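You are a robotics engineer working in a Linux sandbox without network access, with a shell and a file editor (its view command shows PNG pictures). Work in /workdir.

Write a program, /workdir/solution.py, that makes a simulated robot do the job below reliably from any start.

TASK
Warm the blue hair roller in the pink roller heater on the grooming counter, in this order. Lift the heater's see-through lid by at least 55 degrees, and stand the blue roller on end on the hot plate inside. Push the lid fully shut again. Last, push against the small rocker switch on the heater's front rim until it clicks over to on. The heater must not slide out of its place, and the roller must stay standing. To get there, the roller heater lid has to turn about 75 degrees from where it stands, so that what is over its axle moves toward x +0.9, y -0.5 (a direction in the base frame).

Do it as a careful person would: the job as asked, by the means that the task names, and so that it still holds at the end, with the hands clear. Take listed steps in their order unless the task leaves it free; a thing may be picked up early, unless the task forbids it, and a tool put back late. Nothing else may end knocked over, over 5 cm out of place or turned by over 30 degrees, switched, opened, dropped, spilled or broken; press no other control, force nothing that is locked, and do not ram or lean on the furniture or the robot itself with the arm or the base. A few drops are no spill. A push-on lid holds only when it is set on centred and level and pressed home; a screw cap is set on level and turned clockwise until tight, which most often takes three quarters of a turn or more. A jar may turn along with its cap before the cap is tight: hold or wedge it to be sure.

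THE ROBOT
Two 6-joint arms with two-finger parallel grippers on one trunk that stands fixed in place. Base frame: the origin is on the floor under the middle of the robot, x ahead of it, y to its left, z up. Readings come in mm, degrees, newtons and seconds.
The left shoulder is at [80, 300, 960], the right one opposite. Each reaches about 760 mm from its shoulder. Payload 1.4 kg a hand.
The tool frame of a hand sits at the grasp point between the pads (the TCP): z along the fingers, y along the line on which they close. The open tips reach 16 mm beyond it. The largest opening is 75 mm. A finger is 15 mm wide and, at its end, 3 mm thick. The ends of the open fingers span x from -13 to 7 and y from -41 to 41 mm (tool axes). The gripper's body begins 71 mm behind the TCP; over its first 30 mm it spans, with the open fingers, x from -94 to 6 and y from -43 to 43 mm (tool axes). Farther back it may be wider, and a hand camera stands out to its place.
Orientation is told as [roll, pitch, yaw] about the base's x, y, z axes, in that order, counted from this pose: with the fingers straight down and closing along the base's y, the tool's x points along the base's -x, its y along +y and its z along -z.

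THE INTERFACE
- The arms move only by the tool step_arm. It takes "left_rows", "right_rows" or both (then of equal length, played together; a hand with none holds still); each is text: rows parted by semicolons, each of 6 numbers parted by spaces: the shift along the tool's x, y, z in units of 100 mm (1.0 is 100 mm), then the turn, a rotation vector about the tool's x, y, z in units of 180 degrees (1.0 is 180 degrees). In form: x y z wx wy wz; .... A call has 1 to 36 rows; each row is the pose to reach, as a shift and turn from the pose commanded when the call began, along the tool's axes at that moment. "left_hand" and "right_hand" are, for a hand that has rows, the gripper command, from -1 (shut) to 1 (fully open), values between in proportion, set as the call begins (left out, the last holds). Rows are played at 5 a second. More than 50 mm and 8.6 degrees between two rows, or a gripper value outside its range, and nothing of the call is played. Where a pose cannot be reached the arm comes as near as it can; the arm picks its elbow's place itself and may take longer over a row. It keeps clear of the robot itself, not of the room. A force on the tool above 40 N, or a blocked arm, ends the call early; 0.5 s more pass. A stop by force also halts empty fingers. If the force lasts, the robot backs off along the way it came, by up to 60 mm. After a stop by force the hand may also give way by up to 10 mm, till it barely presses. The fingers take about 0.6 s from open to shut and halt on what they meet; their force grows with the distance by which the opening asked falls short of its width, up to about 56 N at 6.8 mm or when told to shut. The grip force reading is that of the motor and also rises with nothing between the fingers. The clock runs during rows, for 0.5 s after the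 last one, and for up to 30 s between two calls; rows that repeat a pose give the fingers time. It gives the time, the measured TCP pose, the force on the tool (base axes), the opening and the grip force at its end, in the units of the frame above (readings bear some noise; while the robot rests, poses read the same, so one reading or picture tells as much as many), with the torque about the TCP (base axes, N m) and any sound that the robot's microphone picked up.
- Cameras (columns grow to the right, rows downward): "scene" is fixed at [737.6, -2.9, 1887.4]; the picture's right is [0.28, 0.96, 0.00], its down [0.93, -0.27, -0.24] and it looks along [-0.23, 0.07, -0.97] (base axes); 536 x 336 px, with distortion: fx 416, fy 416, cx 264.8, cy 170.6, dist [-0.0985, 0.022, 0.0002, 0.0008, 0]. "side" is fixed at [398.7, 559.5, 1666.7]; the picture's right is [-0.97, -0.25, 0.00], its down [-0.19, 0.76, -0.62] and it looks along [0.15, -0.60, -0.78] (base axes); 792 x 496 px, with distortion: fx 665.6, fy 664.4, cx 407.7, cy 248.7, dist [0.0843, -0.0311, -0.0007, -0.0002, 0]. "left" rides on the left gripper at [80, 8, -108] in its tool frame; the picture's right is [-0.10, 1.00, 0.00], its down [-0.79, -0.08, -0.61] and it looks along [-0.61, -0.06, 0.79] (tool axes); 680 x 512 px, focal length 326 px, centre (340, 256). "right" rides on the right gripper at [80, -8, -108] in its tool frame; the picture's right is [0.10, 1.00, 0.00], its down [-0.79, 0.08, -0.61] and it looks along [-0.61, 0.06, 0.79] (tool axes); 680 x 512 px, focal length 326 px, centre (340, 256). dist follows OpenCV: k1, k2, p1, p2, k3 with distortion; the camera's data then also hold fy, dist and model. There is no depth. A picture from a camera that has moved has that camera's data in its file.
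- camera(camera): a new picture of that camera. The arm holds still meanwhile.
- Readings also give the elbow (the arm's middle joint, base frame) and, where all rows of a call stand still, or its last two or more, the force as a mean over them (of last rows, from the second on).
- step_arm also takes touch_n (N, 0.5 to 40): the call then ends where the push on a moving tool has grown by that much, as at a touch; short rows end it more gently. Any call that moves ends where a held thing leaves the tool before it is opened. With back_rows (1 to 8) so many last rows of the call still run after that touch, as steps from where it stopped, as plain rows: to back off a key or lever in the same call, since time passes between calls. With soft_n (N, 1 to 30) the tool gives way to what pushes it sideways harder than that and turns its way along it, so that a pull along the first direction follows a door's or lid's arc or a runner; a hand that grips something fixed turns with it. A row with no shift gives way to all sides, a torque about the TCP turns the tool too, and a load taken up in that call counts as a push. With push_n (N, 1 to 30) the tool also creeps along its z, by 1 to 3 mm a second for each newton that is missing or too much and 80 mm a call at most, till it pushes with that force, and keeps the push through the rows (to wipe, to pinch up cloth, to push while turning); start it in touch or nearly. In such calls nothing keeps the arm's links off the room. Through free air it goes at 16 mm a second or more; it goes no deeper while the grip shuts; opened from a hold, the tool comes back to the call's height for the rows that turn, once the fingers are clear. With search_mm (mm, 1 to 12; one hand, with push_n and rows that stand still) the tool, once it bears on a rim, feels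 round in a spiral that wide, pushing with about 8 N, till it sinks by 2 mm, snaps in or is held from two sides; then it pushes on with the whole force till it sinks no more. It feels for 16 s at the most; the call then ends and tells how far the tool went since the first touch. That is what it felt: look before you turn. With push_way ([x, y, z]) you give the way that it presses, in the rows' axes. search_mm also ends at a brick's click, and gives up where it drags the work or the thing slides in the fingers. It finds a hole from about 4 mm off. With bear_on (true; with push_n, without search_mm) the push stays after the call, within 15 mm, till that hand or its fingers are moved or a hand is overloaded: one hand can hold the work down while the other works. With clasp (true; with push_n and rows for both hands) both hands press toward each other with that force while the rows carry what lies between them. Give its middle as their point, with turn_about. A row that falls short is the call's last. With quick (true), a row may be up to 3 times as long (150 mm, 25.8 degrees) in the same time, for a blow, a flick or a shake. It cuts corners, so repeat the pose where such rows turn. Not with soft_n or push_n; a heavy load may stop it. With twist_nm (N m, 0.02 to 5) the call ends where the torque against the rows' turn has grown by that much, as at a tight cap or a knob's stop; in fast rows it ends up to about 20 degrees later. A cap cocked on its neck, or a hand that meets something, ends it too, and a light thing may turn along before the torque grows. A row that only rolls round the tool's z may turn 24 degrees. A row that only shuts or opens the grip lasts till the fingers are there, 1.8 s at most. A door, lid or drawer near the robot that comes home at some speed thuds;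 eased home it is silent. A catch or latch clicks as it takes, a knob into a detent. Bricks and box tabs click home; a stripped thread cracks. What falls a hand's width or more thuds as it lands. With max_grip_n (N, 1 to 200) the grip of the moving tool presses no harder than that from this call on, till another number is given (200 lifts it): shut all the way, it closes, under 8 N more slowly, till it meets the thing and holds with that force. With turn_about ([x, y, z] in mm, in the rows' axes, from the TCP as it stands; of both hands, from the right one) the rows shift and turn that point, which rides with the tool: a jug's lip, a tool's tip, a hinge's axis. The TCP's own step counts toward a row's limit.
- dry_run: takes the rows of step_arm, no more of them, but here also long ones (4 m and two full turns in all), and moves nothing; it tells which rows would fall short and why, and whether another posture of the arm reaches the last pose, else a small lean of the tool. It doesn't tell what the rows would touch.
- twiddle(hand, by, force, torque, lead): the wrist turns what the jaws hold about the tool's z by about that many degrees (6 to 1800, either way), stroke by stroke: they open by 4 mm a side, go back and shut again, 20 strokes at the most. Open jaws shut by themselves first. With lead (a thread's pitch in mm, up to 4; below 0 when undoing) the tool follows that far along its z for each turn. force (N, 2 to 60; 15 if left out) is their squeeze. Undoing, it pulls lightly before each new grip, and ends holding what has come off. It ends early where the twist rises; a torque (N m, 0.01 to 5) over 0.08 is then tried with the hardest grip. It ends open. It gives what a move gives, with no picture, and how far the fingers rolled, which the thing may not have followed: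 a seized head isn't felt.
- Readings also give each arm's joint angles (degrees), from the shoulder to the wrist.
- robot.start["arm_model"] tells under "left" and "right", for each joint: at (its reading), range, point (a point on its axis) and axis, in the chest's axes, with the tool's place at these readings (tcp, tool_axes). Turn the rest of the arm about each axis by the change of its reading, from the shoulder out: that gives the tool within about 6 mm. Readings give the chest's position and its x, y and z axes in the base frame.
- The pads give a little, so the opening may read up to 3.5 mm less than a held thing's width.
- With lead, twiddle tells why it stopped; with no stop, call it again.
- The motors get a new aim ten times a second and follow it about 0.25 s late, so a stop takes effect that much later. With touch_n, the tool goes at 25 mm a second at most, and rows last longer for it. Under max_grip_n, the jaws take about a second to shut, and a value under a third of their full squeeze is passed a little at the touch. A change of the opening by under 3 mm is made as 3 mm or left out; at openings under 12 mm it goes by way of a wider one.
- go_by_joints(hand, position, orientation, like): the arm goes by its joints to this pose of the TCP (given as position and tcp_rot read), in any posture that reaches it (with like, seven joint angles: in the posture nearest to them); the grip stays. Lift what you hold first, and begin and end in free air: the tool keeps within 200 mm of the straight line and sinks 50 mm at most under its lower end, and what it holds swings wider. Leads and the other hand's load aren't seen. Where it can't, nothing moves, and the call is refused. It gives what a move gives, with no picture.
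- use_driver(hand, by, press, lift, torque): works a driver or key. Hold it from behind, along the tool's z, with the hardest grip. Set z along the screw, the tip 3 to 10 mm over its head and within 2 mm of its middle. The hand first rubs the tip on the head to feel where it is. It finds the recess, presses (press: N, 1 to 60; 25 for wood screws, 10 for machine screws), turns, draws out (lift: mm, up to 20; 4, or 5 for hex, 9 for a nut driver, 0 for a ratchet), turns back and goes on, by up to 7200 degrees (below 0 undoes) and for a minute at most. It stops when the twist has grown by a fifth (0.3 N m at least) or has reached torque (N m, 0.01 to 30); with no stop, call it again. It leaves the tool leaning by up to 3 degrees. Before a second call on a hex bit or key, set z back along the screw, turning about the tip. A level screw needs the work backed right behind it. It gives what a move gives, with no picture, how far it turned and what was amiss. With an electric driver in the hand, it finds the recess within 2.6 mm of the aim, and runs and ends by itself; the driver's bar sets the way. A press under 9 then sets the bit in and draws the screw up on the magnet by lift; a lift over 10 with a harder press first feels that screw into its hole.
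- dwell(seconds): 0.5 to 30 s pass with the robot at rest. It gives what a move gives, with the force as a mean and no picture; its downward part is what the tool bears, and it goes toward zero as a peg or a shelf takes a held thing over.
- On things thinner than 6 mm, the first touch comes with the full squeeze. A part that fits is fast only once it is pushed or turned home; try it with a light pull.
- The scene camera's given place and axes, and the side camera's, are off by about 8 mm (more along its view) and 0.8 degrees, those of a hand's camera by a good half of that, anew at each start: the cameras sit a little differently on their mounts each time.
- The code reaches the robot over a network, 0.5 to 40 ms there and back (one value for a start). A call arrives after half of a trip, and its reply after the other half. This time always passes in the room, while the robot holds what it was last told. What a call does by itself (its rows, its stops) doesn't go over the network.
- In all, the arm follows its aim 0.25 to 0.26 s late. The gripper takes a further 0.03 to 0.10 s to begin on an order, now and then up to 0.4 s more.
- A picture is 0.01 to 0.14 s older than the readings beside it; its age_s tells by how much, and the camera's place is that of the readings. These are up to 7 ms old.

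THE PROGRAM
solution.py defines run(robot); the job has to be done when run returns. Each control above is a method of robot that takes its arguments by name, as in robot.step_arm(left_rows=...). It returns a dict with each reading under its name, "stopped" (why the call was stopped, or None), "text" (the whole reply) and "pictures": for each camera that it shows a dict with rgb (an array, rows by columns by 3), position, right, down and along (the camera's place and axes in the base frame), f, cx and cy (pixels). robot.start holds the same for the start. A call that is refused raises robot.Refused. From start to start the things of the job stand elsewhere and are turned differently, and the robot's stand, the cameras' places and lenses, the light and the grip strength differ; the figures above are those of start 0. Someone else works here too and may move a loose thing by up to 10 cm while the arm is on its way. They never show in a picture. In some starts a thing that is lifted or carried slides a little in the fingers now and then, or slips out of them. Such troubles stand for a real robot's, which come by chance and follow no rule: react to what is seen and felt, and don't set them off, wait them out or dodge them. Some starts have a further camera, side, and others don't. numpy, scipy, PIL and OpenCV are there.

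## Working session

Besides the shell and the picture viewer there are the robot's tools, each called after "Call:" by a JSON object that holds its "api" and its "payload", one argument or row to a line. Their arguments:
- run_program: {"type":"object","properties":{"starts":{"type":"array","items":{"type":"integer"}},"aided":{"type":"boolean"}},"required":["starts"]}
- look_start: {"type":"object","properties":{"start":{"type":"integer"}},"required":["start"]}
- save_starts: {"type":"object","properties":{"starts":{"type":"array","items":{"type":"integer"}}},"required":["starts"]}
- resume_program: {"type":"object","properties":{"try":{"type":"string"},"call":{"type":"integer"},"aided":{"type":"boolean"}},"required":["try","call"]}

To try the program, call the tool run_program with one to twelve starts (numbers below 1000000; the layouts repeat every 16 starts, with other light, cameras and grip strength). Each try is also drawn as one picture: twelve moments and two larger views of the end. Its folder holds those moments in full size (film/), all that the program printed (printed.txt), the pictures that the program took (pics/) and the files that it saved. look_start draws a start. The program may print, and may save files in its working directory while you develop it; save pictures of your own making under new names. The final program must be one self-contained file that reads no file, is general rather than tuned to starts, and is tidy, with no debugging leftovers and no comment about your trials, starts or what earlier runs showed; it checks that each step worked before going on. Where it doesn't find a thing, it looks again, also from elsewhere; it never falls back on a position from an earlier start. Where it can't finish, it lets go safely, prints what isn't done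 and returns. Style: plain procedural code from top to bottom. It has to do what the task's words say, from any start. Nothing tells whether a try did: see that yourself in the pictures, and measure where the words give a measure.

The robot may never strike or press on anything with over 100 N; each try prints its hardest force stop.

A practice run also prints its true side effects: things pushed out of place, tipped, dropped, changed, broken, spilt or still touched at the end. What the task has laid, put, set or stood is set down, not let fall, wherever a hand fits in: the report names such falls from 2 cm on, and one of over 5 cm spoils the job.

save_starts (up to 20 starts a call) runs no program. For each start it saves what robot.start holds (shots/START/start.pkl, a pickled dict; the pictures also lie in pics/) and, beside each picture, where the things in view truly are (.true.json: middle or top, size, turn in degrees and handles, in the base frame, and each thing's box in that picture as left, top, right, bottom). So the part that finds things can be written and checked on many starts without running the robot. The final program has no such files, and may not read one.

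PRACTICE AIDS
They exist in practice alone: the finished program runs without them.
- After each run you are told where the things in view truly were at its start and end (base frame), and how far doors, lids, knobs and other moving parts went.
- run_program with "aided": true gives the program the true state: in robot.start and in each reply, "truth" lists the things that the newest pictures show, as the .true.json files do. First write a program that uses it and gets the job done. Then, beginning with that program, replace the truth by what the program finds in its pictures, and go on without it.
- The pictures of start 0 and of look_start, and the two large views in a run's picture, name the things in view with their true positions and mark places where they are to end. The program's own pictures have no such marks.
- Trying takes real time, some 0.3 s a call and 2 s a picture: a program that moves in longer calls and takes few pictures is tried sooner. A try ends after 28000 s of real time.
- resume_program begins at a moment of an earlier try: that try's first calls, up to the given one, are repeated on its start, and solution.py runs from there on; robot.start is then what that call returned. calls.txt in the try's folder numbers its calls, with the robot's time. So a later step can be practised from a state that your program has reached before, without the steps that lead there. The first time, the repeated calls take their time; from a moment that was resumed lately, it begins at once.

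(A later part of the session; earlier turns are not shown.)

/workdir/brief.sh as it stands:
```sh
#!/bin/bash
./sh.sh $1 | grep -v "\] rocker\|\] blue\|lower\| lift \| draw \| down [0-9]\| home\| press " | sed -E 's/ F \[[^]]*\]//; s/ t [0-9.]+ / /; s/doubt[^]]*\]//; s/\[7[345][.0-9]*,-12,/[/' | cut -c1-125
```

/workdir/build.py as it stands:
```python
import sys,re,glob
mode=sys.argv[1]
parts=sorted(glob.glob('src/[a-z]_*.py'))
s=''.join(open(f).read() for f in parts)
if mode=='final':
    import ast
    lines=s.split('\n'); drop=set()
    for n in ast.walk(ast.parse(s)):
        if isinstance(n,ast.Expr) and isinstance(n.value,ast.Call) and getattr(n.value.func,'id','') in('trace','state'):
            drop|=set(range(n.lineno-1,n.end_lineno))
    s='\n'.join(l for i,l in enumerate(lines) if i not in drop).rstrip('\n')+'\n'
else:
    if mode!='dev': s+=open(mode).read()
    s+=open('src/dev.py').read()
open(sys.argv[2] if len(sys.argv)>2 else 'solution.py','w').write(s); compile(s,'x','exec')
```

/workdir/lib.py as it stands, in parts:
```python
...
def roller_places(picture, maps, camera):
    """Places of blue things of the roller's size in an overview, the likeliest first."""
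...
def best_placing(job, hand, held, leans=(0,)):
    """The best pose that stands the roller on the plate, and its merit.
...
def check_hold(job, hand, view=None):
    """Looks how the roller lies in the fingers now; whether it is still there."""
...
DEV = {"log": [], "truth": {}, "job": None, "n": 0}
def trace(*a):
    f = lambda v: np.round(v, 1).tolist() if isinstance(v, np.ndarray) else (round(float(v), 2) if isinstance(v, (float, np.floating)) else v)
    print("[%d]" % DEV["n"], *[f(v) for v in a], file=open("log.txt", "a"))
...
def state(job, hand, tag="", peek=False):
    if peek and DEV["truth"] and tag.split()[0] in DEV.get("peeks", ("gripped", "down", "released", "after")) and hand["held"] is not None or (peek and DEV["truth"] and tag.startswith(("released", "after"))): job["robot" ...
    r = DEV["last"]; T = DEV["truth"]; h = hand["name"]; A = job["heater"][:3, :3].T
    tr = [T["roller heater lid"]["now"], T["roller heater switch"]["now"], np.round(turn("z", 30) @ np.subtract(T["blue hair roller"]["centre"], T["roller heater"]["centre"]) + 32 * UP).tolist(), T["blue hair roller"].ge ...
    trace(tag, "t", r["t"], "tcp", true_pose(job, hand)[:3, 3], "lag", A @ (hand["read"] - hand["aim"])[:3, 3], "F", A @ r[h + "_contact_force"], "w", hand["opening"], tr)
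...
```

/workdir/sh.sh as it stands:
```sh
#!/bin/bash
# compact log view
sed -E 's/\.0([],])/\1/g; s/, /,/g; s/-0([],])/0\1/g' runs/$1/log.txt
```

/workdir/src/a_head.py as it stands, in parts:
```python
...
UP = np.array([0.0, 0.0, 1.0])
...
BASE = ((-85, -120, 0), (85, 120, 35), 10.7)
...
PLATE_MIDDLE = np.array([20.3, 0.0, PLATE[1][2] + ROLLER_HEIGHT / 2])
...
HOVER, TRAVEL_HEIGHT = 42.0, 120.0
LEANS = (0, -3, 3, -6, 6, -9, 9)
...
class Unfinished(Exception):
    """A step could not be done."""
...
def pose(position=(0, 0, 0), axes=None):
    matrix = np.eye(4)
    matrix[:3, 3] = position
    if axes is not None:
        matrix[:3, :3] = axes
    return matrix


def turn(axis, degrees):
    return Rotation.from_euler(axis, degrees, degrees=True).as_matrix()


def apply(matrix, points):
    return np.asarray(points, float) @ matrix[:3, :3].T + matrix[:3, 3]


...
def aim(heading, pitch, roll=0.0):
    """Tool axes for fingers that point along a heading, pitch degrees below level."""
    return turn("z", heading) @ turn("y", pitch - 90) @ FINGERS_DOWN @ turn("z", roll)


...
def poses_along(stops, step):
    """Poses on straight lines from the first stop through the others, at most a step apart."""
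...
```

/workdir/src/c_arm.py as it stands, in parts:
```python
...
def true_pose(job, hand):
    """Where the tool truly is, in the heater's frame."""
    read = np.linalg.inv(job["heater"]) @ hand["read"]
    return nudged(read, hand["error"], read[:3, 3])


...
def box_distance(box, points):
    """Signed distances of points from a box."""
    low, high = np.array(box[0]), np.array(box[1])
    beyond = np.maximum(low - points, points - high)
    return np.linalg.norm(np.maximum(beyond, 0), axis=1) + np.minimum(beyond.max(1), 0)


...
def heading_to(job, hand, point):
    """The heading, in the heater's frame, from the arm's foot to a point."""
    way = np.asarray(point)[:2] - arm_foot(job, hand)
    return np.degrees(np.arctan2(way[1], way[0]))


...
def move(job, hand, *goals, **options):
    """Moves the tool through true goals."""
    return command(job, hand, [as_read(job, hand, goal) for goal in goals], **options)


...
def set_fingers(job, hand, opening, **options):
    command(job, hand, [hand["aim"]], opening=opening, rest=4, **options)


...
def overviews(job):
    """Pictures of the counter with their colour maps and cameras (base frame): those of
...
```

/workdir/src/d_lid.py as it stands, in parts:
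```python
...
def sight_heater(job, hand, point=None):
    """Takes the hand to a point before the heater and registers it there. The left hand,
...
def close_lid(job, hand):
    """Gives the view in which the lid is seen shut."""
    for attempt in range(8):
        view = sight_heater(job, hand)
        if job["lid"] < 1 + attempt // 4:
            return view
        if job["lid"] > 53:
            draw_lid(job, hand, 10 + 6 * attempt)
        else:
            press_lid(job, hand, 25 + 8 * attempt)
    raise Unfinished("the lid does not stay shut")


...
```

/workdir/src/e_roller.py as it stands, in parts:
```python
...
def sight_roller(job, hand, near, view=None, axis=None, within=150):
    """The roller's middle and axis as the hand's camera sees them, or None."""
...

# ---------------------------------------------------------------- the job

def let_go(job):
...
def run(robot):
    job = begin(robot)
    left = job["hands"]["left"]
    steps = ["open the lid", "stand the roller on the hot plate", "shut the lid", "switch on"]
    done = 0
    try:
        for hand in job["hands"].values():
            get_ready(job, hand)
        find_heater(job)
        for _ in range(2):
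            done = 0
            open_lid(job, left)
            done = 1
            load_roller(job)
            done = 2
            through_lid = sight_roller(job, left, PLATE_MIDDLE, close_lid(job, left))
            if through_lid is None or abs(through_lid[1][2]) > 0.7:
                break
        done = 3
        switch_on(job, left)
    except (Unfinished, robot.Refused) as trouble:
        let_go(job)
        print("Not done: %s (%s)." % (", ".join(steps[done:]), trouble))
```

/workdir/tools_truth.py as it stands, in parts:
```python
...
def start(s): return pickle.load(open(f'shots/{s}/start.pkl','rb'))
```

```bash
cd /workdir && for d in runs/01[3489]_*; do echo -n "${d:5} "; ./sh.sh ${d:5} | grep -m2 "\] down t\|\] released" | sed -E 's/ t [0-9.]+ / /; s/ w .*//' | tr '\n' ' '; echo; done | cut -c1-190
```

```text
013_start10 [53] down tcp [2.7,-83.3,83.2] lag [3.5,2.2,1.6] F [3.6,7.7,0.8] [54] released tcp [3.7,-83.7,82.5] lag [4.4,1.9,0.9] F [0.3,0.2,0.7] 
013_start11 [74] down tcp [4,-38.9,82.5] lag [5.7,6,18.5] F [3,5.3,2.7] [75] released tcp [2.3,-41.8,76.7] lag [4.1,3.1,12.7] F [0.5,1.3,1.1] 
013_start12 [58] down tcp [5.5,-69.5,80.9] lag [4.7,4.8,14.8] F [3.7,6,2] [59] released tcp [4.5,-70.3,79.2] lag [3.7,4,13.1] F [3.1,4.3,1.8] 
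013_start13 [74] down tcp [4.6,-78.6,88.9] lag [3.7,4.7,14.7] F [4.8,7.2,3.5] [75] released tcp [3,-80.7,83.3] lag [2,2.6,9.1] F [2,3.8,0.8] 
013_start14 [70] down tcp [16.7,-80.7,87.2] lag [-1.5,4.3,1.7] F [5.5,13,1.4] [71] released tcp [15.6,-80,87.2] lag [-2.6,5.1,1.7] F [1.7,2.1,1.5] 
013_start15 [59] down tcp [9.8,-80.8,88.8] lag [4,2.1,14] F [3.3,3.7,2] [60] released tcp [10.7,-81.1,89.5] lag [5,1.8,14.7] F [1.5,3.2,0.2] 
013_start16 [56] down tcp [14,-79.8,85.1] lag [1.4,6.6,13.6] F [-0.7,1.3,1] [57] released tcp [13.3,-81.7,81.8] lag [0.6,4.7,10.3] F [1.7,2.7,0.1] 
013_start17 [73] down tcp [13.8,-60.9,74.7] lag [6.7,5,17.4] F [3.6,4.6,3.5] [74] released tcp [11.2,-64.3,66] lag [4.1,1.6,8.7] F [0.8,0.9,0.4] 
014_start18 [60] down tcp [8.2,-80.8,86.2] lag [2.5,6.5,16.5] F [3.9,7,2.4] [61] released tcp [6,-84.4,74.1] lag [0.2,2.9,4.4] F [1.5,2.2,0] 
014_start19 [61] down tcp [4.7,-48.5,83.8] lag [3.7,3.6,14.2] F [4.2,6.6,3.3] [62] released tcp [6.4,-48.6,84.8] lag [5.4,3.4,15.2] F [0,0,1.3] 
014_start20 [68] down tcp [3.7,-59.4,83.3] lag [3.2,3.9,10.7] F [2.8,4.5,1.3] [69] released tcp [2.2,-62.4,76.3] lag [1.6,1,3.7] F [0,0,-0.4] 
014_start22 [59] down tcp [4.7,-80.2,88] lag [0.7,4.7,10.3] F [5.4,8.8,3] [60] released tcp [4.4,-79.5,87.3] lag [0.4,5.4,9.6] F [1.2,3.5,0.7] 
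014_start23 [59] down tcp [11.7,-72.3,86.5] lag [4,3.6,9.9] F [4.2,6.3,2.4] [60] released tcp [12.2,-72.2,87.2] lag [4.4,3.6,10.6] F [2.1,3,1.4] 
014_start24 [55] down tcp [6.1,-82.1,87] lag [-0.8,3.1,-0.1] F [4.5,9.6,0.5] [56] released tcp [5.7,-81.7,86.9] lag [-1.2,3.5,-0.2] F [-0.2,-1.4,-1.1] 
014_start25 [57] down tcp [-5.3,-76.9,90.3] lag [3.8,2.6,10.5] F [3.7,8.1,2.5] [58] released tcp [-6.7,-78.9,82.3] lag [2.3,0.5,2.5] F [1.8,2.7,0.6] 
014_start28 [59] down tcp [5,-69.1,83.1] lag [5.7,4.5,16.1] F [6.7,10.4,3.9] [60] released tcp [2.5,-72.1,77.4] lag [3.2,1.5,10.4] F [0.8,0.8,2.1] 
018_start26 [56] down tcp [6.2,-79.3,84] lag [1.6,3.3,2.9] F [4.7,9.3,3.1] [57] released tcp [7.2,-80.1,84] lag [2.6,2.5,2.9] F [0,-0.4,0.2] 
018_start27 [59] down tcp [4.9,-51.2,81.4] lag [3.1,1.7,11.3] F [2,2,1.4] [60] released tcp [3.7,-53.3,75.2] lag [2,-0.4,5.1] F [-0.2,-1.3,0.9] 
018_start29 [66] down tcp [5.4,-81,93.7] lag [1,1.7,-2.4] F [5.4,7.7,3.1] [67] released tcp [5.2,-81.6,93.3] lag [0.9,1.2,-2.8] F [4.3,6.2,1.2] 
018_start30 [68] down tcp [-1.2,-86,93.1] lag [3.3,-0.4,-3.4] F [6.9,12.7,1.2] [69] released tcp [-0.2,-85.8,92.1] lag [4.2,-0.2,-4.4] F [-0.7,-2.7,-1.7] 
019_start26 [56] down tcp [3.4,-80,85.2] lag [-0.4,3.4,-0.7] F [3.5,6.8,1.3] [57] released tcp [3,-82,81.2] lag [-0.8,1.4,-4.7] F [1.9,4.4,0.2] 
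019_start29 [59] down tcp [6.8,-69.9,88.5] lag [4.2,2.2,13.1] F [7.9,10.7,2.3] [60] released tcp [5.4,-70,86.9] lag [2.8,2.1,11.5] F [1.8,2.7,1] 
019_start30 [55] down tcp [1.2,-82.4,93.7] lag [6.7,2.3,5.3] F [3,7.1,2.3] [56] released tcp [0.7,-82.9,92.3] lag [6.2,1.8,3.9] F [3.6,7,1] 
019_start31 [62] down tcp [4.5,-83.7,89.2] lag [3.6,4.5,16.1] F [3.1,4.6,2.2] [63] released tcp [3.4,-86.3,81.7] lag [2.5,1.8,8.6] F [-1.3,-0.1,0.7] 
019_start34 [58] down tcp [2.4,-83.7,89] lag [3.4,2.7,11.9] F [5.8,9.6,2.4] [59] released tcp [3.2,-83.6,89.3] lag [4.2,2.8,12.2] F [0.6,0.9,0.4] 
```

```bash
cd /workdir && python3 - <<'E'
def sub(f,a,b,n=1):
    s=open(f).read(); assert s.count(a)>=1,(f,a); open(f,'w').write(s.replace(a,b,n))
sub('src/e_roller.py','''            through_lid = sight_roller(job, left, PLATE_MIDDLE, close_lid(job, left))
            if through_lid is None or abs(through_lid[1][2]) > 0.7:
                break
        done = 3
''','''            close_lid(job, left)
            if not roller_left_out(job):
                break
        else:
            done = 1
            raise Unfinished("the roller does not stay in the heater")
        done = 3
''')
sub('src/e_roller.py','''# ---------------------------------------------------------------- the job
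''','''def roller_left_out(job):
    """Whether an overview shows the roller beside the heater."""
    places = np.reshape(roller_places(*next(overviews(job))), (-1, 3))
    return np.any(box_distance(BASE, apply(np.linalg.inv(job["heater"]), places)) > 15)


# ---------------------------------------------------------------- the job
''')
sub('src/d_lid.py','''    """Gives the view in which the lid is seen shut."""
    for attempt in range(8):
        view = sight_heater(job, hand)
        if job["lid"] < 1 + attempt // 4:
            return view
''','''    for attempt in range(8):
        sight_heater(job, hand)
        if job["lid"] < 1 + attempt // 4:
            return
''')
E
python3 build.py dev; cat > res.py <<'E'
E
rm res.py
```

```text
(no output)
```

Call:
{"api": "run_program", "payload": {
  "starts": [32,33,35,36,37,38,39,41]
}}

```text
start 32: the program ran to its end; ended at 170 s after 123 calls; force stops 0; side effects: none; picture: runs/021_start32/film.png
truly, at the start (base frame, mm): roller heater lid middle [683.0, 148.0, 950.0], turned to -0.0 degrees (shut 0.0, open 95.0); blue hair roller middle [633.0, -43.0, 878.0], turned -76.0 degrees; roller heater hot plate top [684.0, 148.0, 889.0], turned -120.0 degrees; roller heater switch middle [569.0, 116.0, 889.0], turned to -12.0 degrees (shut -12.0, open 12.0); comb middle [524.0, -140.0, 852.0], turned -98.0 degrees; orange flannel middle [595.0, -421.0, 853.0], its own corners [[464.0, -334.0, 853.0], [506.0, -548.0, 853.0], [722.0, -506.0, 853.0], [680.0, -292.0, 853.0]], 100% lying open; roller heater middle [667.0, 158.0, 882.0], turned -120.0 degrees; electric toothbrush middle [694.0, -200.0, 958.0], turned -90.0 degrees; hair dryer middle [727.0, 490.0, 889.0], turned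 -90.0 degrees; hair dryer switch middle [724.0, 442.0, 904.0], slid to 0.0 (shut 0.0, open 20.0); pink bath sponge middle [574.0, -620.0, 870.0]; grooming counter top drawer middle [640.0, 0.0, 709.0], slid to 0.0 (shut 0.0, open 336.0)
truly, at the end (base frame, mm): roller heater lid middle [683.0, 148.0, 950.0], turned to -0.0 degrees (shut 0.0, open 95.0); blue hair roller middle [630.0, 93.0, 917.0], turned -66.0 degrees; roller heater hot plate top [684.0, 148.0, 889.0], turned -120.0 degrees; roller heater switch middle [568.0, 117.0, 889.0], turned to 12.0 degrees (shut -12.0, open 12.0); comb middle [524.0, -140.0, 852.0], turned -98.0 degrees; orange flannel middle [595.0, -421.0, 853.0], its own corners [[464.0, -334.0, 853.0], [506.0, -548.0, 853.0], [722.0, -506.0, 853.0], [680.0, -292.0, 853.0]], 100% lying open; electric toothbrush middle [694.0, -200.0, 958.0], turned -90.0 degrees; roller heater middle [667.0, 158.0, 882.0], turned -120.0 degrees; hair dryer middle [727.0, 490.0, 889.0], turned -90.0 degrees; hair dryer switch middle [724.0, 442.0, 904.0], slid to 0.0 (shut 0.0, open 20.0); pink bath sponge middle [574.0, -620.0, 870.0]; hand soap pump head middle [821.0, -450.0, 1004.0], slid to -0.0 (shut 0.0, open 16.0)
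truly, parts that move: roller heater lid turns from 0 (shut) to 95 (open) degrees: -0 at the start, -0 to 74.5 on the way, -0 at the end; roller heater switch turns from -12 (shut) to 12 (open) degrees: -12 at the start, -12 to 12 on the way, 12 at the end; hair dryer switch slides from 0 (shut) to 20 (open) mm: 0 at the start, 0 to 0 on the way, 0 at the end; grooming counter top drawer slides from 0 (shut) to 336 (open) mm: 0 at the start, 0 to 0 on the way, 0 at the end; hand soap pump head slides from 0 (shut) to 16 (open) mm: -0 at the start, -0 to -0 on the way, -0 at the end; counter power point second switch turns from -12 (shut) to 12 (open) degrees: 12 at the start, 12 to 12 on the way, 12 at the end; counter power point third switch turns from -12 (shut) to 12 (open) degrees: 12 at the start, 12 to 12 on the way, 12 at the end; counter power point first switch turns from -12 (shut) to 12 (open) degrees: 12 at the start, 12 to 12 on the way, 12 at the end

start 33: the program ran to its end; ended at 172 s after 120 calls; force stops 0; side effects: none; picture: runs/021_start33/film.png
truly, at the start (base frame, mm): roller heater lid middle [683.0, 48.0, 950.0], turned to -0.0 degrees (shut 0.0, open 95.0); blue hair roller middle [620.0, -212.0, 878.0], turned 153.0 degrees; roller heater hot plate top [684.0, 48.0, 889.0], turned -120.0 degrees; roller heater switch middle [569.0, 16.0, 889.0], turned to -12.0 degrees (shut -12.0, open 12.0); comb middle [524.0, -240.0, 852.0], turned -98.0 degrees; hair dryer middle [727.0, 390.0, 889.0], turned -90.0 degrees; electric toothbrush middle [694.0, -300.0, 958.0], turned -90.0 degrees; orange flannel middle [595.0, -521.0, 853.0], its own corners [[464.0, -434.0, 853.0], [506.0, -648.0, 853.0], [722.0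, -606.0, 853.0], [680.0, -392.0, 853.0]], 100% lying open; grooming counter top drawer middle [640.0, -100.0, 709.0], slid to 0.0 (shut 0.0, open 336.0); roller heater middle [667.0, 58.0, 882.0], turned -120.0 degrees; toothbrush charger middle [824.0, -200.0, 871.0], turned -90.0 degrees; grooming counter left door middle [485.0, 364.0, 458.0], turned to 0.0 degrees (shut 0.0, open 100.0)
truly, at the end (base frame, mm): roller heater lid middle [683.0, 48.0, 950.0], turned to -0.0 degrees (shut 0.0, open 95.0); blue hair roller middle [656.0, 23.0, 917.0], turned 175.0 degrees; roller heater hot plate top [684.0, 48.0, 889.0], turned -120.0 degrees; roller heater switch middle [568.0, 17.0, 889.0], turned to 12.0 degrees (shut -12.0, open 12.0); comb middle [524.0, -240.0, 852.0], turned -98.0 degrees; electric toothbrush middle [694.0, -300.0, 958.0], turned -90.0 degrees; hair dryer middle [727.0, 390.0, 889.0], turned -90.0 degrees; orange flannel middle [595.0, -521.0, 853.0], its own corners [[464.0, -434.0, 853.0], [506.0, -648.0, 853.0], [722.0, -606.0, 853.0], [680.0, -392.0, 853.0]], 100% lying open; roller heater middle [667.0, 58.0, 882.0], turned -120.0 degrees; grooming counter top drawer middle [640.0, -100.0, 709.0], slid to 0.0 (shut 0.0, open 336.0)
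truly, parts that move: roller heater lid turns from 0 (shut) to 95 (open) degrees: -0 at the start, -0 to 74.3 on the way, -0 at the end; roller heater switch turns from -12 (shut) to 12 (open) degrees: -12 at the start, -12 to 12 on the way, 12 at the end; grooming counter top drawer slides from 0 (shut) to 336 (open) mm: 0 at the start, 0 to 0 on the way, 0 at the end; grooming counter left door turns from 0 (shut) to 100 (open) degrees: 0 at the start, 0 to 0 on the way, 0 at the end; counter power point second switch turns from -12 (shut) to 12 (open) degrees: 12 at the start, 12 to 12 on the way, 12 at the end; counter power point third switch turns from -12 (shut) to 12 (open) degrees: 12 at the start, 12 to 12 on the way, 12 at the end; counter power point first switch turns from -12 (shut) to 12 (open) degrees: 12 at the start, 12 to 12 on the way, 12 at the end; counter power point fourth switch turns from -12 (shut) to 12 (open) degrees: -12 at the start, -12 to -12 on the way, -12 at the end

start 35: the program ran to its end; ended at 193 s after 125 calls; force stops 0; side effects: none; picture: runs/021_start35/film.png
truly, at the start (base frame, mm): roller heater lid middle [683.0, 98.0, 950.0], turned to -0.0 degrees (shut 0.0, open 95.0); blue hair roller middle [620.0, -189.0, 878.0], turned -149.0 degrees; roller heater hot plate top [684.0, 98.0, 889.0], turned -120.0 degrees; roller heater switch middle [569.0, 66.0, 889.0], turned to -12.0 degrees (shut -12.0, open 12.0); comb middle [524.0, -190.0, 852.0], turned -98.0 degrees; orange flannel middle [595.0, -471.0, 853.0], its own corners [[464.0, -384.0, 853.0], [506.0, -598.0, 853.0], [722.0, -556.0, 853.0], [680.0, -342.0, 853.0]], 100% lying open; electric toothbrush middle [694.0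, -250.0, 958.0], turned -90.0 degrees; hair dryer middle [727.0, 440.0, 889.0], turned -90.0 degrees; roller heater middle [667.0, 108.0, 882.0], turned -120.0 degrees; hair dryer switch middle [724.0, 392.0, 904.0], slid to 0.0 (shut 0.0, open 20.0); grooming counter top drawer middle [640.0, -50.0, 709.0], slid to 0.0 (shut 0.0, open 336.0); pink bath sponge middle [574.0, -670.0, 870.0]
truly, at the end (base frame, mm): roller heater lid middle [683.0, 98.0, 950.0], turned to -0.0 degrees (shut 0.0, open 95.0); blue hair roller middle [650.0, 63.0, 917.0], turned -107.0 degrees; roller heater hot plate top [684.0, 98.0, 889.0], turned -120.0 degrees; roller heater switch middle [568.0, 67.0, 889.0], turned to 12.0 degrees (shut -12.0, open 12.0); comb middle [524.0, -190.0, 852.0], turned -98.0 degrees; orange flannel middle [595.0, -471.0, 853.0], its own corners [[464.0, -384.0, 853.0], [506.0, -598.0, 853.0], [722.0, -556.0, 853.0], [680.0, -342.0, 853.0]], 100% lying open; electric toothbrush middle [694.0, -250.0, 958.0], turned -90.0 degrees; hair dryer middle [727.0, 440.0, 889.0], turned -90.0 degrees; hair dryer switch middle [724.0, 392.0, 904.0], slid to 0.0 (shut 0.0, open 20.0); roller heater middle [667.0, 108.0, 882.0], turned -120.0 degrees; pink bath sponge middle [574.0, -670.0, 870.0]
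truly, parts that move: roller heater lid turns from 0 (shut) to 95 (open) degrees: -0 at the start, -0 to 73.4 on the way, -0 at the end; roller heater switch turns from -12 (shut) to 12 (open) degrees: -12 at the start, -12 to 12 on the way, 12 at the end; hair dryer switch slides from 0 (shut) to 20 (open) mm: 0 at the start, 0 to 0 on the way, 0 at the end; grooming counter top drawer slides from 0 (shut) to 336 (open) mm: 0 at the start, 0 to 0 on the way, 0 at the end; counter power point second switch turns from -12 (shut) to 12 (open) degrees: 12 at the start, 12 to 12 on the way, 12 at the end; counter power point third switch turns from -12 (shut) to 12 (open) degrees: 12 at the start, 12 to 12 on the way, 12 at the end; counter power point first switch turns from -12 (shut) to 12 (open) degrees: 12 at the start, 12 to 12 on the way, 12 at the end; counter power point fourth switch turns from -12 (shut) to 12 (open) degrees: -12 at the start, -12 to -12 on the way, -12 at the end

start 36: the program ran to its end; ended at 167 s after 117 calls; force stops 0; side effects: none; picture: runs/021_start36/film.png
truly, at the start (base frame, mm): roller heater lid middle [683.0, 98.0, 950.0], turned to -0.0 degrees (shut 0.0, open 95.0); blue hair roller middle [632.0, -143.0, 878.0], turned 15.0 degrees; roller heater hot plate top [684.0, 98.0, 889.0], turned -120.0 degrees; roller heater switch middle [569.0, 66.0, 889.0], turned to -12.0 degrees (shut -12.0, open 12.0); comb middle [524.0, -190.0, 852.0], turned -98.0 degrees; orange flannel middle [595.0, -471.0, 853.0], its own corners [[464.0, -384.0, 853.0], [506.0, -598.0, 853.0], [722.0, -556.0, 853.0], [680.0, -342.0, 853.0]], 100% lying open; electric toothbrush middle [694.0, -250.0, 958.0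], turned -90.0 degrees; hair dryer middle [727.0, 440.0, 889.0], turned -90.0 degrees; roller heater middle [667.0, 108.0, 882.0], turned -120.0 degrees; grooming counter top drawer middle [640.0, -50.0, 709.0], slid to 0.0 (shut 0.0, open 336.0); pink bath sponge middle [574.0, -670.0, 870.0]
truly, at the end (base frame, mm): roller heater lid middle [683.0, 98.0, 950.0], turned to -0.0 degrees (shut 0.0, open 95.0); blue hair roller middle [646.0, 55.0, 917.0], turned 32.0 degrees; roller heater hot plate top [684.0, 97.0, 889.0], turned -120.0 degrees; roller heater switch middle [568.0, 67.0, 889.0], turned to 12.0 degrees (shut -12.0, open 12.0); comb middle [524.0, -190.0, 852.0], turned -98.0 degrees; orange flannel middle [595.0, -471.0, 853.0], its own corners [[464.0, -384.0, 853.0], [506.0, -598.0, 853.0], [722.0, -556.0, 853.0], [680.0, -342.0, 853.0]], 100% lying open; electric toothbrush middle [694.0, -250.0, 958.0], turned -90.0 degrees; hair dryer middle [727.0, 440.0, 889.0], turned -90.0 degrees; roller heater middle [667.0, 107.0, 882.0], turned -120.0 degrees; pink bath sponge middle [574.0, -670.0, 870.0]
truly, parts that move: roller heater lid turns from 0 (shut) to 95 (open) degrees: -0 at the start, -0 to 74.1 on the way, -0 at the end; roller heater switch turns from -12 (shut) to 12 (open) degrees: -12 at the start, -12 to 12 on the way, 12 at the end; grooming counter top drawer slides from 0 (shut) to 336 (open) mm: 0 at the start, 0 to 0 on the way, 0 at the end; counter power point third switch turns from -12 (shut) to 12 (open) degrees: 12 at the start, 12 to 12 on the way, 12 at the end; counter power point fourth switch turns from -12 (shut) to 12 (open) degrees: -12 at the start, -12 to -12 on the way, -12 at the end; hand soap pump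 head slides from 0 (shut) to 16 (open) mm: -0 at the start, -0 to -0 on the way, -0 at the end; hair dryer switch slides from 0 (shut) to 20 (open) mm: 0 at the start, 0 to 0 on the way, 0 at the end; counter power point second switch turns from -12 (shut) to 12 (open) degrees: 12 at the start, 12 to 12 on the way, 12 at the end

start 37: the program ran to its end; ended at 192 s after 132 calls; force stops 0; side effects: none; picture: runs/021_start37/film.png
truly, at the start (base frame, mm): roller heater lid middle [733.0, 48.0, 950.0], turned to -0.0 degrees (shut 0.0, open 95.0); blue hair roller middle [673.0, -276.0, 878.0], turned 63.0 degrees; roller heater hot plate top [734.0, 48.0, 889.0], turned -120.0 degrees; roller heater switch middle [619.0, 16.0, 889.0], turned to -12.0 degrees (shut -12.0, open 12.0); comb middle [574.0, -240.0, 852.0], turned -98.0 degrees; orange flannel middle [645.0, -521.0, 853.0], its own corners [[514.0, -434.0, 853.0], [556.0, -648.0, 853.0], [772.0, -606.0, 853.0], [730.0, -392.0, 853.0]], 100% lying open; hair dryer middle [777.0, 390.0, 889.0], turned -90.0 degrees; electric toothbrush middle [744.0, -300.0, 958.0], turned -90.0 degrees; grooming counter top drawer middle [690.0, -100.0, 709.0], slid to 0.0 (shut 0.0, open 336.0); roller heater middle [717.0, 58.0, 882.0], turned -120.0 degrees
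truly, at the end (base frame, mm): roller heater lid middle [733.0, 48.0, 950.0], turned to -0.0 degrees (shut 0.0, open 95.0); blue hair roller middle [698.0, -8.0, 917.0], turned 82.0 degrees; roller heater hot plate top [734.0, 48.0, 889.0], turned -120.0 degrees; roller heater switch middle [617.0, 17.0, 889.0], turned to 11.9 degrees (shut -12.0, open 12.0); comb middle [574.0, -240.0, 852.0], turned -98.0 degrees; hair dryer middle [777.0, 390.0, 889.0], turned -90.0 degrees; electric toothbrush middle [744.0, -300.0, 958.0], turned -90.0 degrees; orange flannel middle [645.0, -521.0, 853.0], its own corners [[514.0, -434.0, 853.0], [556.0, -648.0, 853.0], [772.0, -606.0, 853.0], [730.0, -392.0, 853.0]], 100% lying open; roller heater middle [717.0, 58.0, 882.0], turned -120.0 degrees
truly, parts that move: roller heater lid turns from 0 (shut) to 95 (open) degrees: -0 at the start, -0 to 74.5 on the way, -0 at the end; roller heater switch turns from -12 (shut) to 12 (open) degrees: -12 at the start, -12 to 11.9 on the way, 11.9 at the end; grooming counter top drawer slides from 0 (shut) to 336 (open) mm: 0 at the start, 0 to 0 on the way, 0 at the end; counter power point second switch turns from -12 (shut) to 12 (open) degrees: 12 at the start, 12 to 12 on the way, 12 at the end; counter power point third switch turns from -12 (shut) to 12 (open) degrees: 12 at the start, 12 to 12 on the way, 12 at the end; counter power point first switch turns from -12 (shut) to 12 (open) degrees: 12 at the start, 12 to 12 on the way, 12 at the end; counter power point fourth switch turns from -12 (shut) to 12 (open) degrees: -12 at the start, -12 to -12 on the way, -12 at the end; hand soap pump head slides from 0 (shut) to 16 (open) mm: -0 at the start, -0 to -0 on the way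, -0 at the end

start 38: the program ran to its end; ended at 176 s after 121 calls; force stops 0; side effects: none; picture: runs/021_start38/film.png
truly, at the start (base frame, mm): roller heater lid middle [733.0, 98.0, 950.0], turned to -0.0 degrees (shut 0.0, open 95.0); blue hair roller middle [649.0, -200.0, 878.0], turned 112.0 degrees; roller heater hot plate top [734.0, 98.0, 889.0], turned -120.0 degrees; roller heater switch middle [619.0, 66.0, 889.0], turned to -12.0 degrees (shut -12.0, open 12.0); comb middle [574.0, -190.0, 852.0], turned -98.0 degrees; orange flannel middle [645.0, -471.0, 853.0], its own corners [[514.0, -384.0, 853.0], [556.0, -598.0, 853.0], [772.0, -556.0, 853.0], [730.0, -342.0, 853.0]], 100% lying open; electric toothbrush middle [744.0, -250.0, 958.0], turned -90.0 degrees; hair dryer middle [777.0, 440.0, 889.0], turned -90.0 degrees; roller heater middle [717.0, 108.0, 882.0], turned -120.0 degrees; grooming counter top drawer middle [690.0, -50.0, 709.0], slid to 0.0 (shut 0.0, open 336.0); pink bath sponge middle [624.0, -670.0, 870.0]
truly, at the end (base frame, mm): roller heater lid middle [733.0, 98.0, 950.0], turned to -0.0 degrees (shut 0.0, open 95.0); blue hair roller middle [680.0, 40.0, 917.0], turned 133.0 degrees; roller heater hot plate top [734.0, 98.0, 889.0], turned -120.0 degrees; roller heater switch middle [618.0, 67.0, 889.0], turned to 12.0 degrees (shut -12.0, open 12.0); comb middle [574.0, -190.0, 852.0], turned -98.0 degrees; orange flannel middle [645.0, -471.0, 853.0], its own corners [[514.0, -384.0, 853.0], [556.0, -598.0, 853.0], [772.0, -556.0, 853.0], [730.0, -342.0, 853.0]], 100% lying open; electric toothbrush middle [744.0, -250.0, 958.0], turned -90.0 degrees; hair dryer middle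 [777.0, 440.0, 889.0], turned -90.0 degrees; roller heater middle [717.0, 108.0, 882.0], turned -120.0 degrees; pink bath sponge middle [624.0, -670.0, 870.0]
truly, parts that move: roller heater lid turns from 0 (shut) to 95 (open) degrees: -0 at the start, -0 to 74.6 on the way, -0 at the end; roller heater switch turns from -12 (shut) to 12 (open) degrees: -12 at the start, -12 to 12 on the way, 12 at the end; grooming counter top drawer slides from 0 (shut) to 336 (open) mm: 0 at the start, 0 to 0 on the way, 0 at the end; counter power point second switch turns from -12 (shut) to 12 (open) degrees: 12 at the start, 12 to 12 on the way, 12 at the end; counter power point third switch turns from -12 (shut) to 12 (open) degrees: 12 at the start, 12 to 12 on the way, 12 at the end; counter power point first switch turns from -12 (shut) to 12 (open) degrees: 12 at the start, 12 to 12 on the way, 12 at the end; counter power point fourth switch turns from -12 (shut) to 12 (open) degrees: -12 at the start, -12 to -12 on the way, -12 at the end; hand soap pump head slides from 0 (shut) to 16 (open) mm: -0 at the start, -0 to -0 on the way, -0 at the end

start 39: the program ran to its end; ended at 172 s after 118 calls; force stops 0; side effects: none; picture: runs/021_start39/film.png
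truly, at the start (base frame, mm): roller heater lid middle [733.0, 48.0, 950.0], turned to -0.0 degrees (shut 0.0, open 95.0); blue hair roller middle [645.0, -143.0, 878.0], turned -47.0 degrees; roller heater hot plate top [734.0, 48.0, 889.0], turned -120.0 degrees; roller heater switch middle [619.0, 16.0, 889.0], turned to -12.0 degrees (shut -12.0, open 12.0); comb middle [574.0, -240.0, 852.0], turned -98.0 degrees; orange flannel middle [645.0, -521.0, 853.0], its own corners [[514.0, -434.0, 853.0], [556.0, -648.0, 853.0], [772.0, -606.0, 853.0], [730.0, -392.0, 853.0]], 100% lying open; hair dryer middle [777.0, 390.0, 889.0], turned -90.0 degrees; electric toothbrush middle [744.0, -300.0, 958.0], turned -90.0 degrees; hair dryer switch middle [774.0, 342.0, 904.0], slid to 0.0 (shut 0.0, open 20.0); grooming counter top drawer middle [690.0, -100.0, 709.0], slid to 0.0 (shut 0.0, open 336.0); roller heater middle [717.0, 58.0, 882.0], turned -120.0 degrees
truly, at the end (base frame, mm): roller heater lid middle [733.0, 48.0, 950.0], turned to -0.0 degrees (shut 0.0, open 95.0); blue hair roller middle [685.0, -11.0, 917.0], turned -38.0 degrees; roller heater hot plate top [734.0, 48.0, 889.0], turned -120.0 degrees; roller heater switch middle [618.0, 17.0, 889.0], turned to 11.9 degrees (shut -12.0, open 12.0); comb middle [574.0, -240.0, 852.0], turned -98.0 degrees; hair dryer middle [777.0, 390.0, 889.0], turned -90.0 degrees; electric toothbrush middle [744.0, -300.0, 958.0], turned -90.0 degrees; orange flannel middle [645.0, -521.0, 853.0], its own corners [[514.0, -434.0, 853.0], [556.0, -648.0, 853.0], [772.0, -606.0, 853.0], [730.0, -392.0, 853.0]], 100% lying open; hair dryer switch middle [774.0, 342.0, 904.0], slid to 0.0 (shut 0.0, open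 20.0); roller heater middle [717.0, 58.0, 882.0], turned -120.0 degrees
truly, parts that move: roller heater lid turns from 0 (shut) to 95 (open) degrees: -0 at the start, -0 to 72.7 on the way, -0 at the end; roller heater switch turns from -12 (shut) to 12 (open) degrees: -12 at the start, -12 to 11.9 on the way, 11.9 at the end; hair dryer switch slides from 0 (shut) to 20 (open) mm: 0 at the start, 0 to 0 on the way, 0 at the end; grooming counter top drawer slides from 0 (shut) to 336 (open) mm: 0 at the start, 0 to 0 on the way, 0 at the end; counter power point fourth switch turns from -12 (shut) to 12 (open) degrees: -12 at the start, -12 to -12 on the way, -12 at the end; counter power point second switch turns from -12 (shut) to 12 (open) degrees: 12 at the start, 12 to 12 on the way, 12 at the end; counter power point third switch turns from -12 (shut) to 12 (open) degrees: 12 at the start, 12 to 12 on the way, 12 at the end; counter power point first switch turns from -12 (shut) to 12 (open) degrees: 12 at the start, 12 to 12 on the way, 12 at the end

start 41: the program ran to its end; ended at 176 s after 120 calls; force stops 0; side effects: none; picture: runs/021_start41/film.png
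truly, at the start (base frame, mm): roller heater lid middle [733.0, 98.0, 950.0], turned to -0.0 degrees (shut 0.0, open 95.0); blue hair roller middle [688.0, -195.0, 878.0], turned 92.0 degrees; roller heater hot plate top [734.0, 98.0, 889.0], turned -120.0 degrees; roller heater switch middle [619.0, 66.0, 889.0], turned to -12.0 degrees (shut -12.0, open 12.0); comb middle [574.0, -190.0, 852.0], turned -98.0 degrees; orange flannel middle [645.0, -471.0, 853.0], its own corners [[514.0, -384.0, 853.0], [556.0, -598.0, 853.0], [772.0, -556.0, 853.0], [730.0, -342.0, 853.0]], 100% lying open; electric toothbrush middle [744.0, -250.0, 958.0], turned -90.0 degrees; hair dryer middle [777.0, 440.0, 889.0], turned -90.0 degrees; roller heater middle [717.0, 108.0, 882.0], turned -120.0 degrees; grooming counter top drawer middle [690.0, -50.0, 709.0], slid to 0.0 (shut 0.0, open 336.0); pink bath sponge middle [624.0, -670.0, 870.0]
truly, at the end (base frame, mm): roller heater lid middle [733.0, 98.0, 950.0], turned to -0.0 degrees (shut 0.0, open 95.0); blue hair roller middle [685.0, 40.0, 917.0], turned 110.0 degrees; roller heater hot plate top [734.0, 97.0, 889.0], turned -120.0 degrees; roller heater switch middle [617.0, 67.0, 889.0], turned to 12.0 degrees (shut -12.0, open 12.0); comb middle [574.0, -190.0, 852.0], turned -98.0 degrees; orange flannel middle [645.0, -471.0, 853.0], its own corners [[514.0, -384.0, 853.0], [556.0, -598.0, 853.0], [772.0, -556.0, 853.0], [730.0, -342.0, 853.0]], 100% lying open; electric toothbrush middle [744.0, -250.0, 958.0], turned -90.0 degrees; hair dryer middle [777.0, 440.0, 889.0], turned -90.0 degrees; roller heater middle [717.0, 107.0, 882.0], turned -120.0 degrees; pink bath sponge middle [624.0, -670.0, 870.0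]
truly, parts that move: roller heater lid turns from 0 (shut) to 95 (open) degrees: -0 at the start, -0 to 75.5 on the way, -0 at the end; roller heater switch turns from -12 (shut) to 12 (open) degrees: -12 at the start, -12 to 12 on the way, 12 at the end; grooming counter top drawer slides from 0 (shut) to 336 (open) mm: 0 at the start, 0 to 0 on the way, 0 at the end; counter power point second switch turns from -12 (shut) to 12 (open) degrees: 12 at the start, 12 to 12 on the way, 12 at the end; counter power point third switch turns from -12 (shut) to 12 (open) degrees: 12 at the start, 12 to 12 on the way, 12 at the end; counter power point first switch turns from -12 (shut) to 12 (open) degrees: 12 at the start, 12 to 12 on the way, 12 at the end; counter power point fourth switch turns from -12 (shut) to 12 (open) degrees: -12 at the start, -12 to -12 on the way, -12 at the end; hand soap pump head slides from 0 (shut) to 16 (open) mm: -0 at the start, -0 to -0 on the way, -0 at the end
```

```bash
cd /workdir && ./sm.py 021; cp -r src old/src_021; python3 build.py final backup_final_021.py; cat > e_drop.py <<'E'

# ---- experiment: let the roller fall once on its way
_place_roller = place_roller
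def place_roller(job, hand):
    if DEV.get("dropped"): return _place_roller(job, hand)
    DEV["dropped"] = True
    rng = np.random.default_rng(int(abs(job["robot"].start["pictures"]["scene"]["position"][0]) * 10))
    goal = best_placing(job, hand, hand["held"], LEANS)[0]
    hover = pose(HOVER * UP) @ goal
    heading = heading_to(job, hand, goal[:3, 3])
    before = pose(hover[:3, 3] + turn("z", heading) @ (-100, 0, 25), aim(heading, 33))
    here = true_pose(job, hand)
    path = poses_along([here, pose((0, 0, 40)) @ here, before, hover], 12)
    k = min(int(len(path) * rng.uniform(*DROP_AT)), len(path) - 1)
    tilt = pose(axes=Rotation.from_rotvec(np.radians([0, rng.uniform(-5, 5), rng.choice([-1, 1]) * DROP_TILT])).as_matrix())
    move(job, hand, *path[2:k:3], path[k] @ tilt, rest=0)
    set_fingers(job, hand, 45)
    trace("note dropped at", np.round(true_pose(job, hand)[:3, 3]))
    set_fingers(job, hand, 0)
    check_hold(job, hand)
    state(job, hand, "after drop", "scene")
    return False
DROP_AT, DROP_TILT = (0.0, 1.0), 12
def close_lid(job, hand): raise Unfinished("experiment over")
E
python3 build.py e_drop.py; grep -n "left the tool" -B12 -A6 runs/017_start5/log.txt | cut -c1-200 | tail -30
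```

```text
021_start32 5:L0.0 33:L74.5 37:L74.5 39:gri-8.63 49:grip34.7 51:pla-4.21 61:released 66:L74.0 68:L74.5 82:L43.0 92:thud 99:L0.0 102:L0.0 119:click 122:L0.0on
021_start33 5:L0.0 32:L74.5 36:L74.5 38:gri-2.44 49:grip34.6 51:pla1.26 62:released 67:L74.5 69:L74.5 83:L37.5 92:thud 100:L0.0 103:L0.0 116:click 119:L0.0on
021_start35 5:L0.0 31:L74.0 35:L74.0 37:gri-5.55 40:noroller 45:L74.0 47:gri-5.55 57:grip35.2 59:pla-0.32 69:released 74:L74.0 76:L74.5 90:L41.0 107:L0.0 110:L0.0 121:click 124:L0.0on
021_start36 5:L0.0 31:L75.0 35:L75.0 37:gri-3.96 47:grip35.1 49:pla-1.06 60:released 65:L75.0 67:L75.0 81:L38.0 98:L0.0 101:L0.0 113:click 116:L0.0on
021_start37 5:L0.0 30:L75.5 34:L75.5 36:gri-5.93 39:noroller 44:L75.5 46:gri-5.94 58:grip35.0 60:pla-0.75 71:released 76:L75.0 78:L75.0 92:L33.5 109:L0.0 112:L0.0 128:click 131:L0.0on
021_start38 5:L0.0 32:L74.5 36:L74.5 38:gri-16.36 49:grip34.2 51:pla-4.01 53:reg(127,0.58) 60:released 65:L75.0 67:L74.5 81:L36.0 98:L0.0 101:L0.0 117:click 120:L0.0on
021_start39 5:L0.0 31:L73.0 35:L73.0 37:gri-6.8 47:grip33.4 49:pla-0.6 51:reg(126,0.57) 58:released 63:L73.0 65:L72.5 79:L34.5 96:L0.0 99:L0.0 114:click 117:L0.0on
021_start41 5:L0.0 32:L74.0 36:L74.0 38:gri-18.16 48:grip35.0 50:pla-7.12 52:reg(131,0.59) 60:released 65:L74.5 67:L74.0 81:L36.5 90:thud 98:L0.0 101:L0.0 116:click 119:L0.0on
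44-[56] blue [624.5, -110.7, 878.0] 42.74
45-[58] register right [-0.3, -0.6, 0.3] [-0.1, -0.0, 0.0] doubt [0.9, 0.7, 0.8] 231 0.8
46-[58] lid 74.5 rocker 12 t 88.2 tcp [-131.4, -206.0, 150.3] lag [-1.1, -5.4, -0.0] F [-2.0, -4.6, -2.3] w 75.1 [74.8, -12.0, [-5.0, -193.0, 17.0], 90]
47-[60] roller [-5.4, -200.2, 17.9] [-0.3, -1.0, 0.0] 0.39
48-[60] grip -50.31 0 -10.31 False [1.6, 0.0, 8.8] [-0.8, -0.0, 0.6] [0.1, 0.5, -0.8]
49-[63] roller [-2.8, -199.9, 14.7] [-0.3, -1.0, 0.0] 0.41
50-[63] approach t 95.9 tcp [-14.4, -238.1, 81.5] lag [-2.3, 0.2, -6.2] F [-2.8, -0.6, -1.1] w 59.9 [74.8, -12.0, [-5.0, -193.0, 17.0], 90]
51-[66] roller [-5.3, -197.0, 14.0] [-0.2, -1.0, -0.0] 0.44
52-[66] approach t 98.7 tcp [-4.6, -217.8, 49.8] lag [2.3, -1.3, 9.3] F [-1.0, -2.1, 0.8] w 59.9 [74.8, -12.0, [-5.0, -193.0, 17.0], 90]
53-[69] roller [-5.4, -197.3, 14.7] [-0.2, -1.0, 0.0] 0.48
54-[69] approach t 101.2 tcp [-4.9, -200.6, 23.1] lag [2.0, 0.3, 4.7] F [1.5, 2.0, 1.1] w 59.9 [74.8, -12.0, [-5.0, -193.0, 17.0], 90]
55-[71] gripped t 104.7 tcp [-5.5, -200.6, 18.4] lag [1.3, 0.3, 0.0] F [-0.2, -1.3, -0.8] w 33.5 [74.8, -12.0, [-5.0, -193.0, 17.0], 90]
56:[72]    >> stopped in row 6 (right hand): the held thing left the tool; the commanded pose is now the measured one ['stopped in row 6 (right hand): the held thing left the tool; the commanded pose 
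57-[72] lifted t 107.6 tcp [-7.2, -202.2, 62.0] lag [0.0, 0.0, 0.0] F [-6.0, -5.3, -0.7] w 0.7 [74.8, -12.0, [-6.0, -194.0, 17.0], 90]
58-[74] blue [622.3, -109.4, 878.0] 42.54
59-[76] register right [0.1, 0.5, -0.2] [-0.1, 0.0, -0.1] doubt [0.9, 0.8, 0.7] 234 0.81
60-[76] lid 74.5 rocker 12 t 114.2 tcp [-130.9, -201.2, 149.6] lag [-1.0, -1.6, -0.3] F [-2.6, -4.5, -2.3] w 75.1 [74.8, -12.0, [-6.0, -194.0, 17.0], 90]
61-[78] roller [-5.6, -198.6, 17.2] [-0.3, -1.0, 0.0] 0.35
62-[78] grip -52.49 0 -12.49 False [1.6, -0.0, 8.9] [-0.8, 0.0, 0.6] [0.1, 0.5, -0.8]
```

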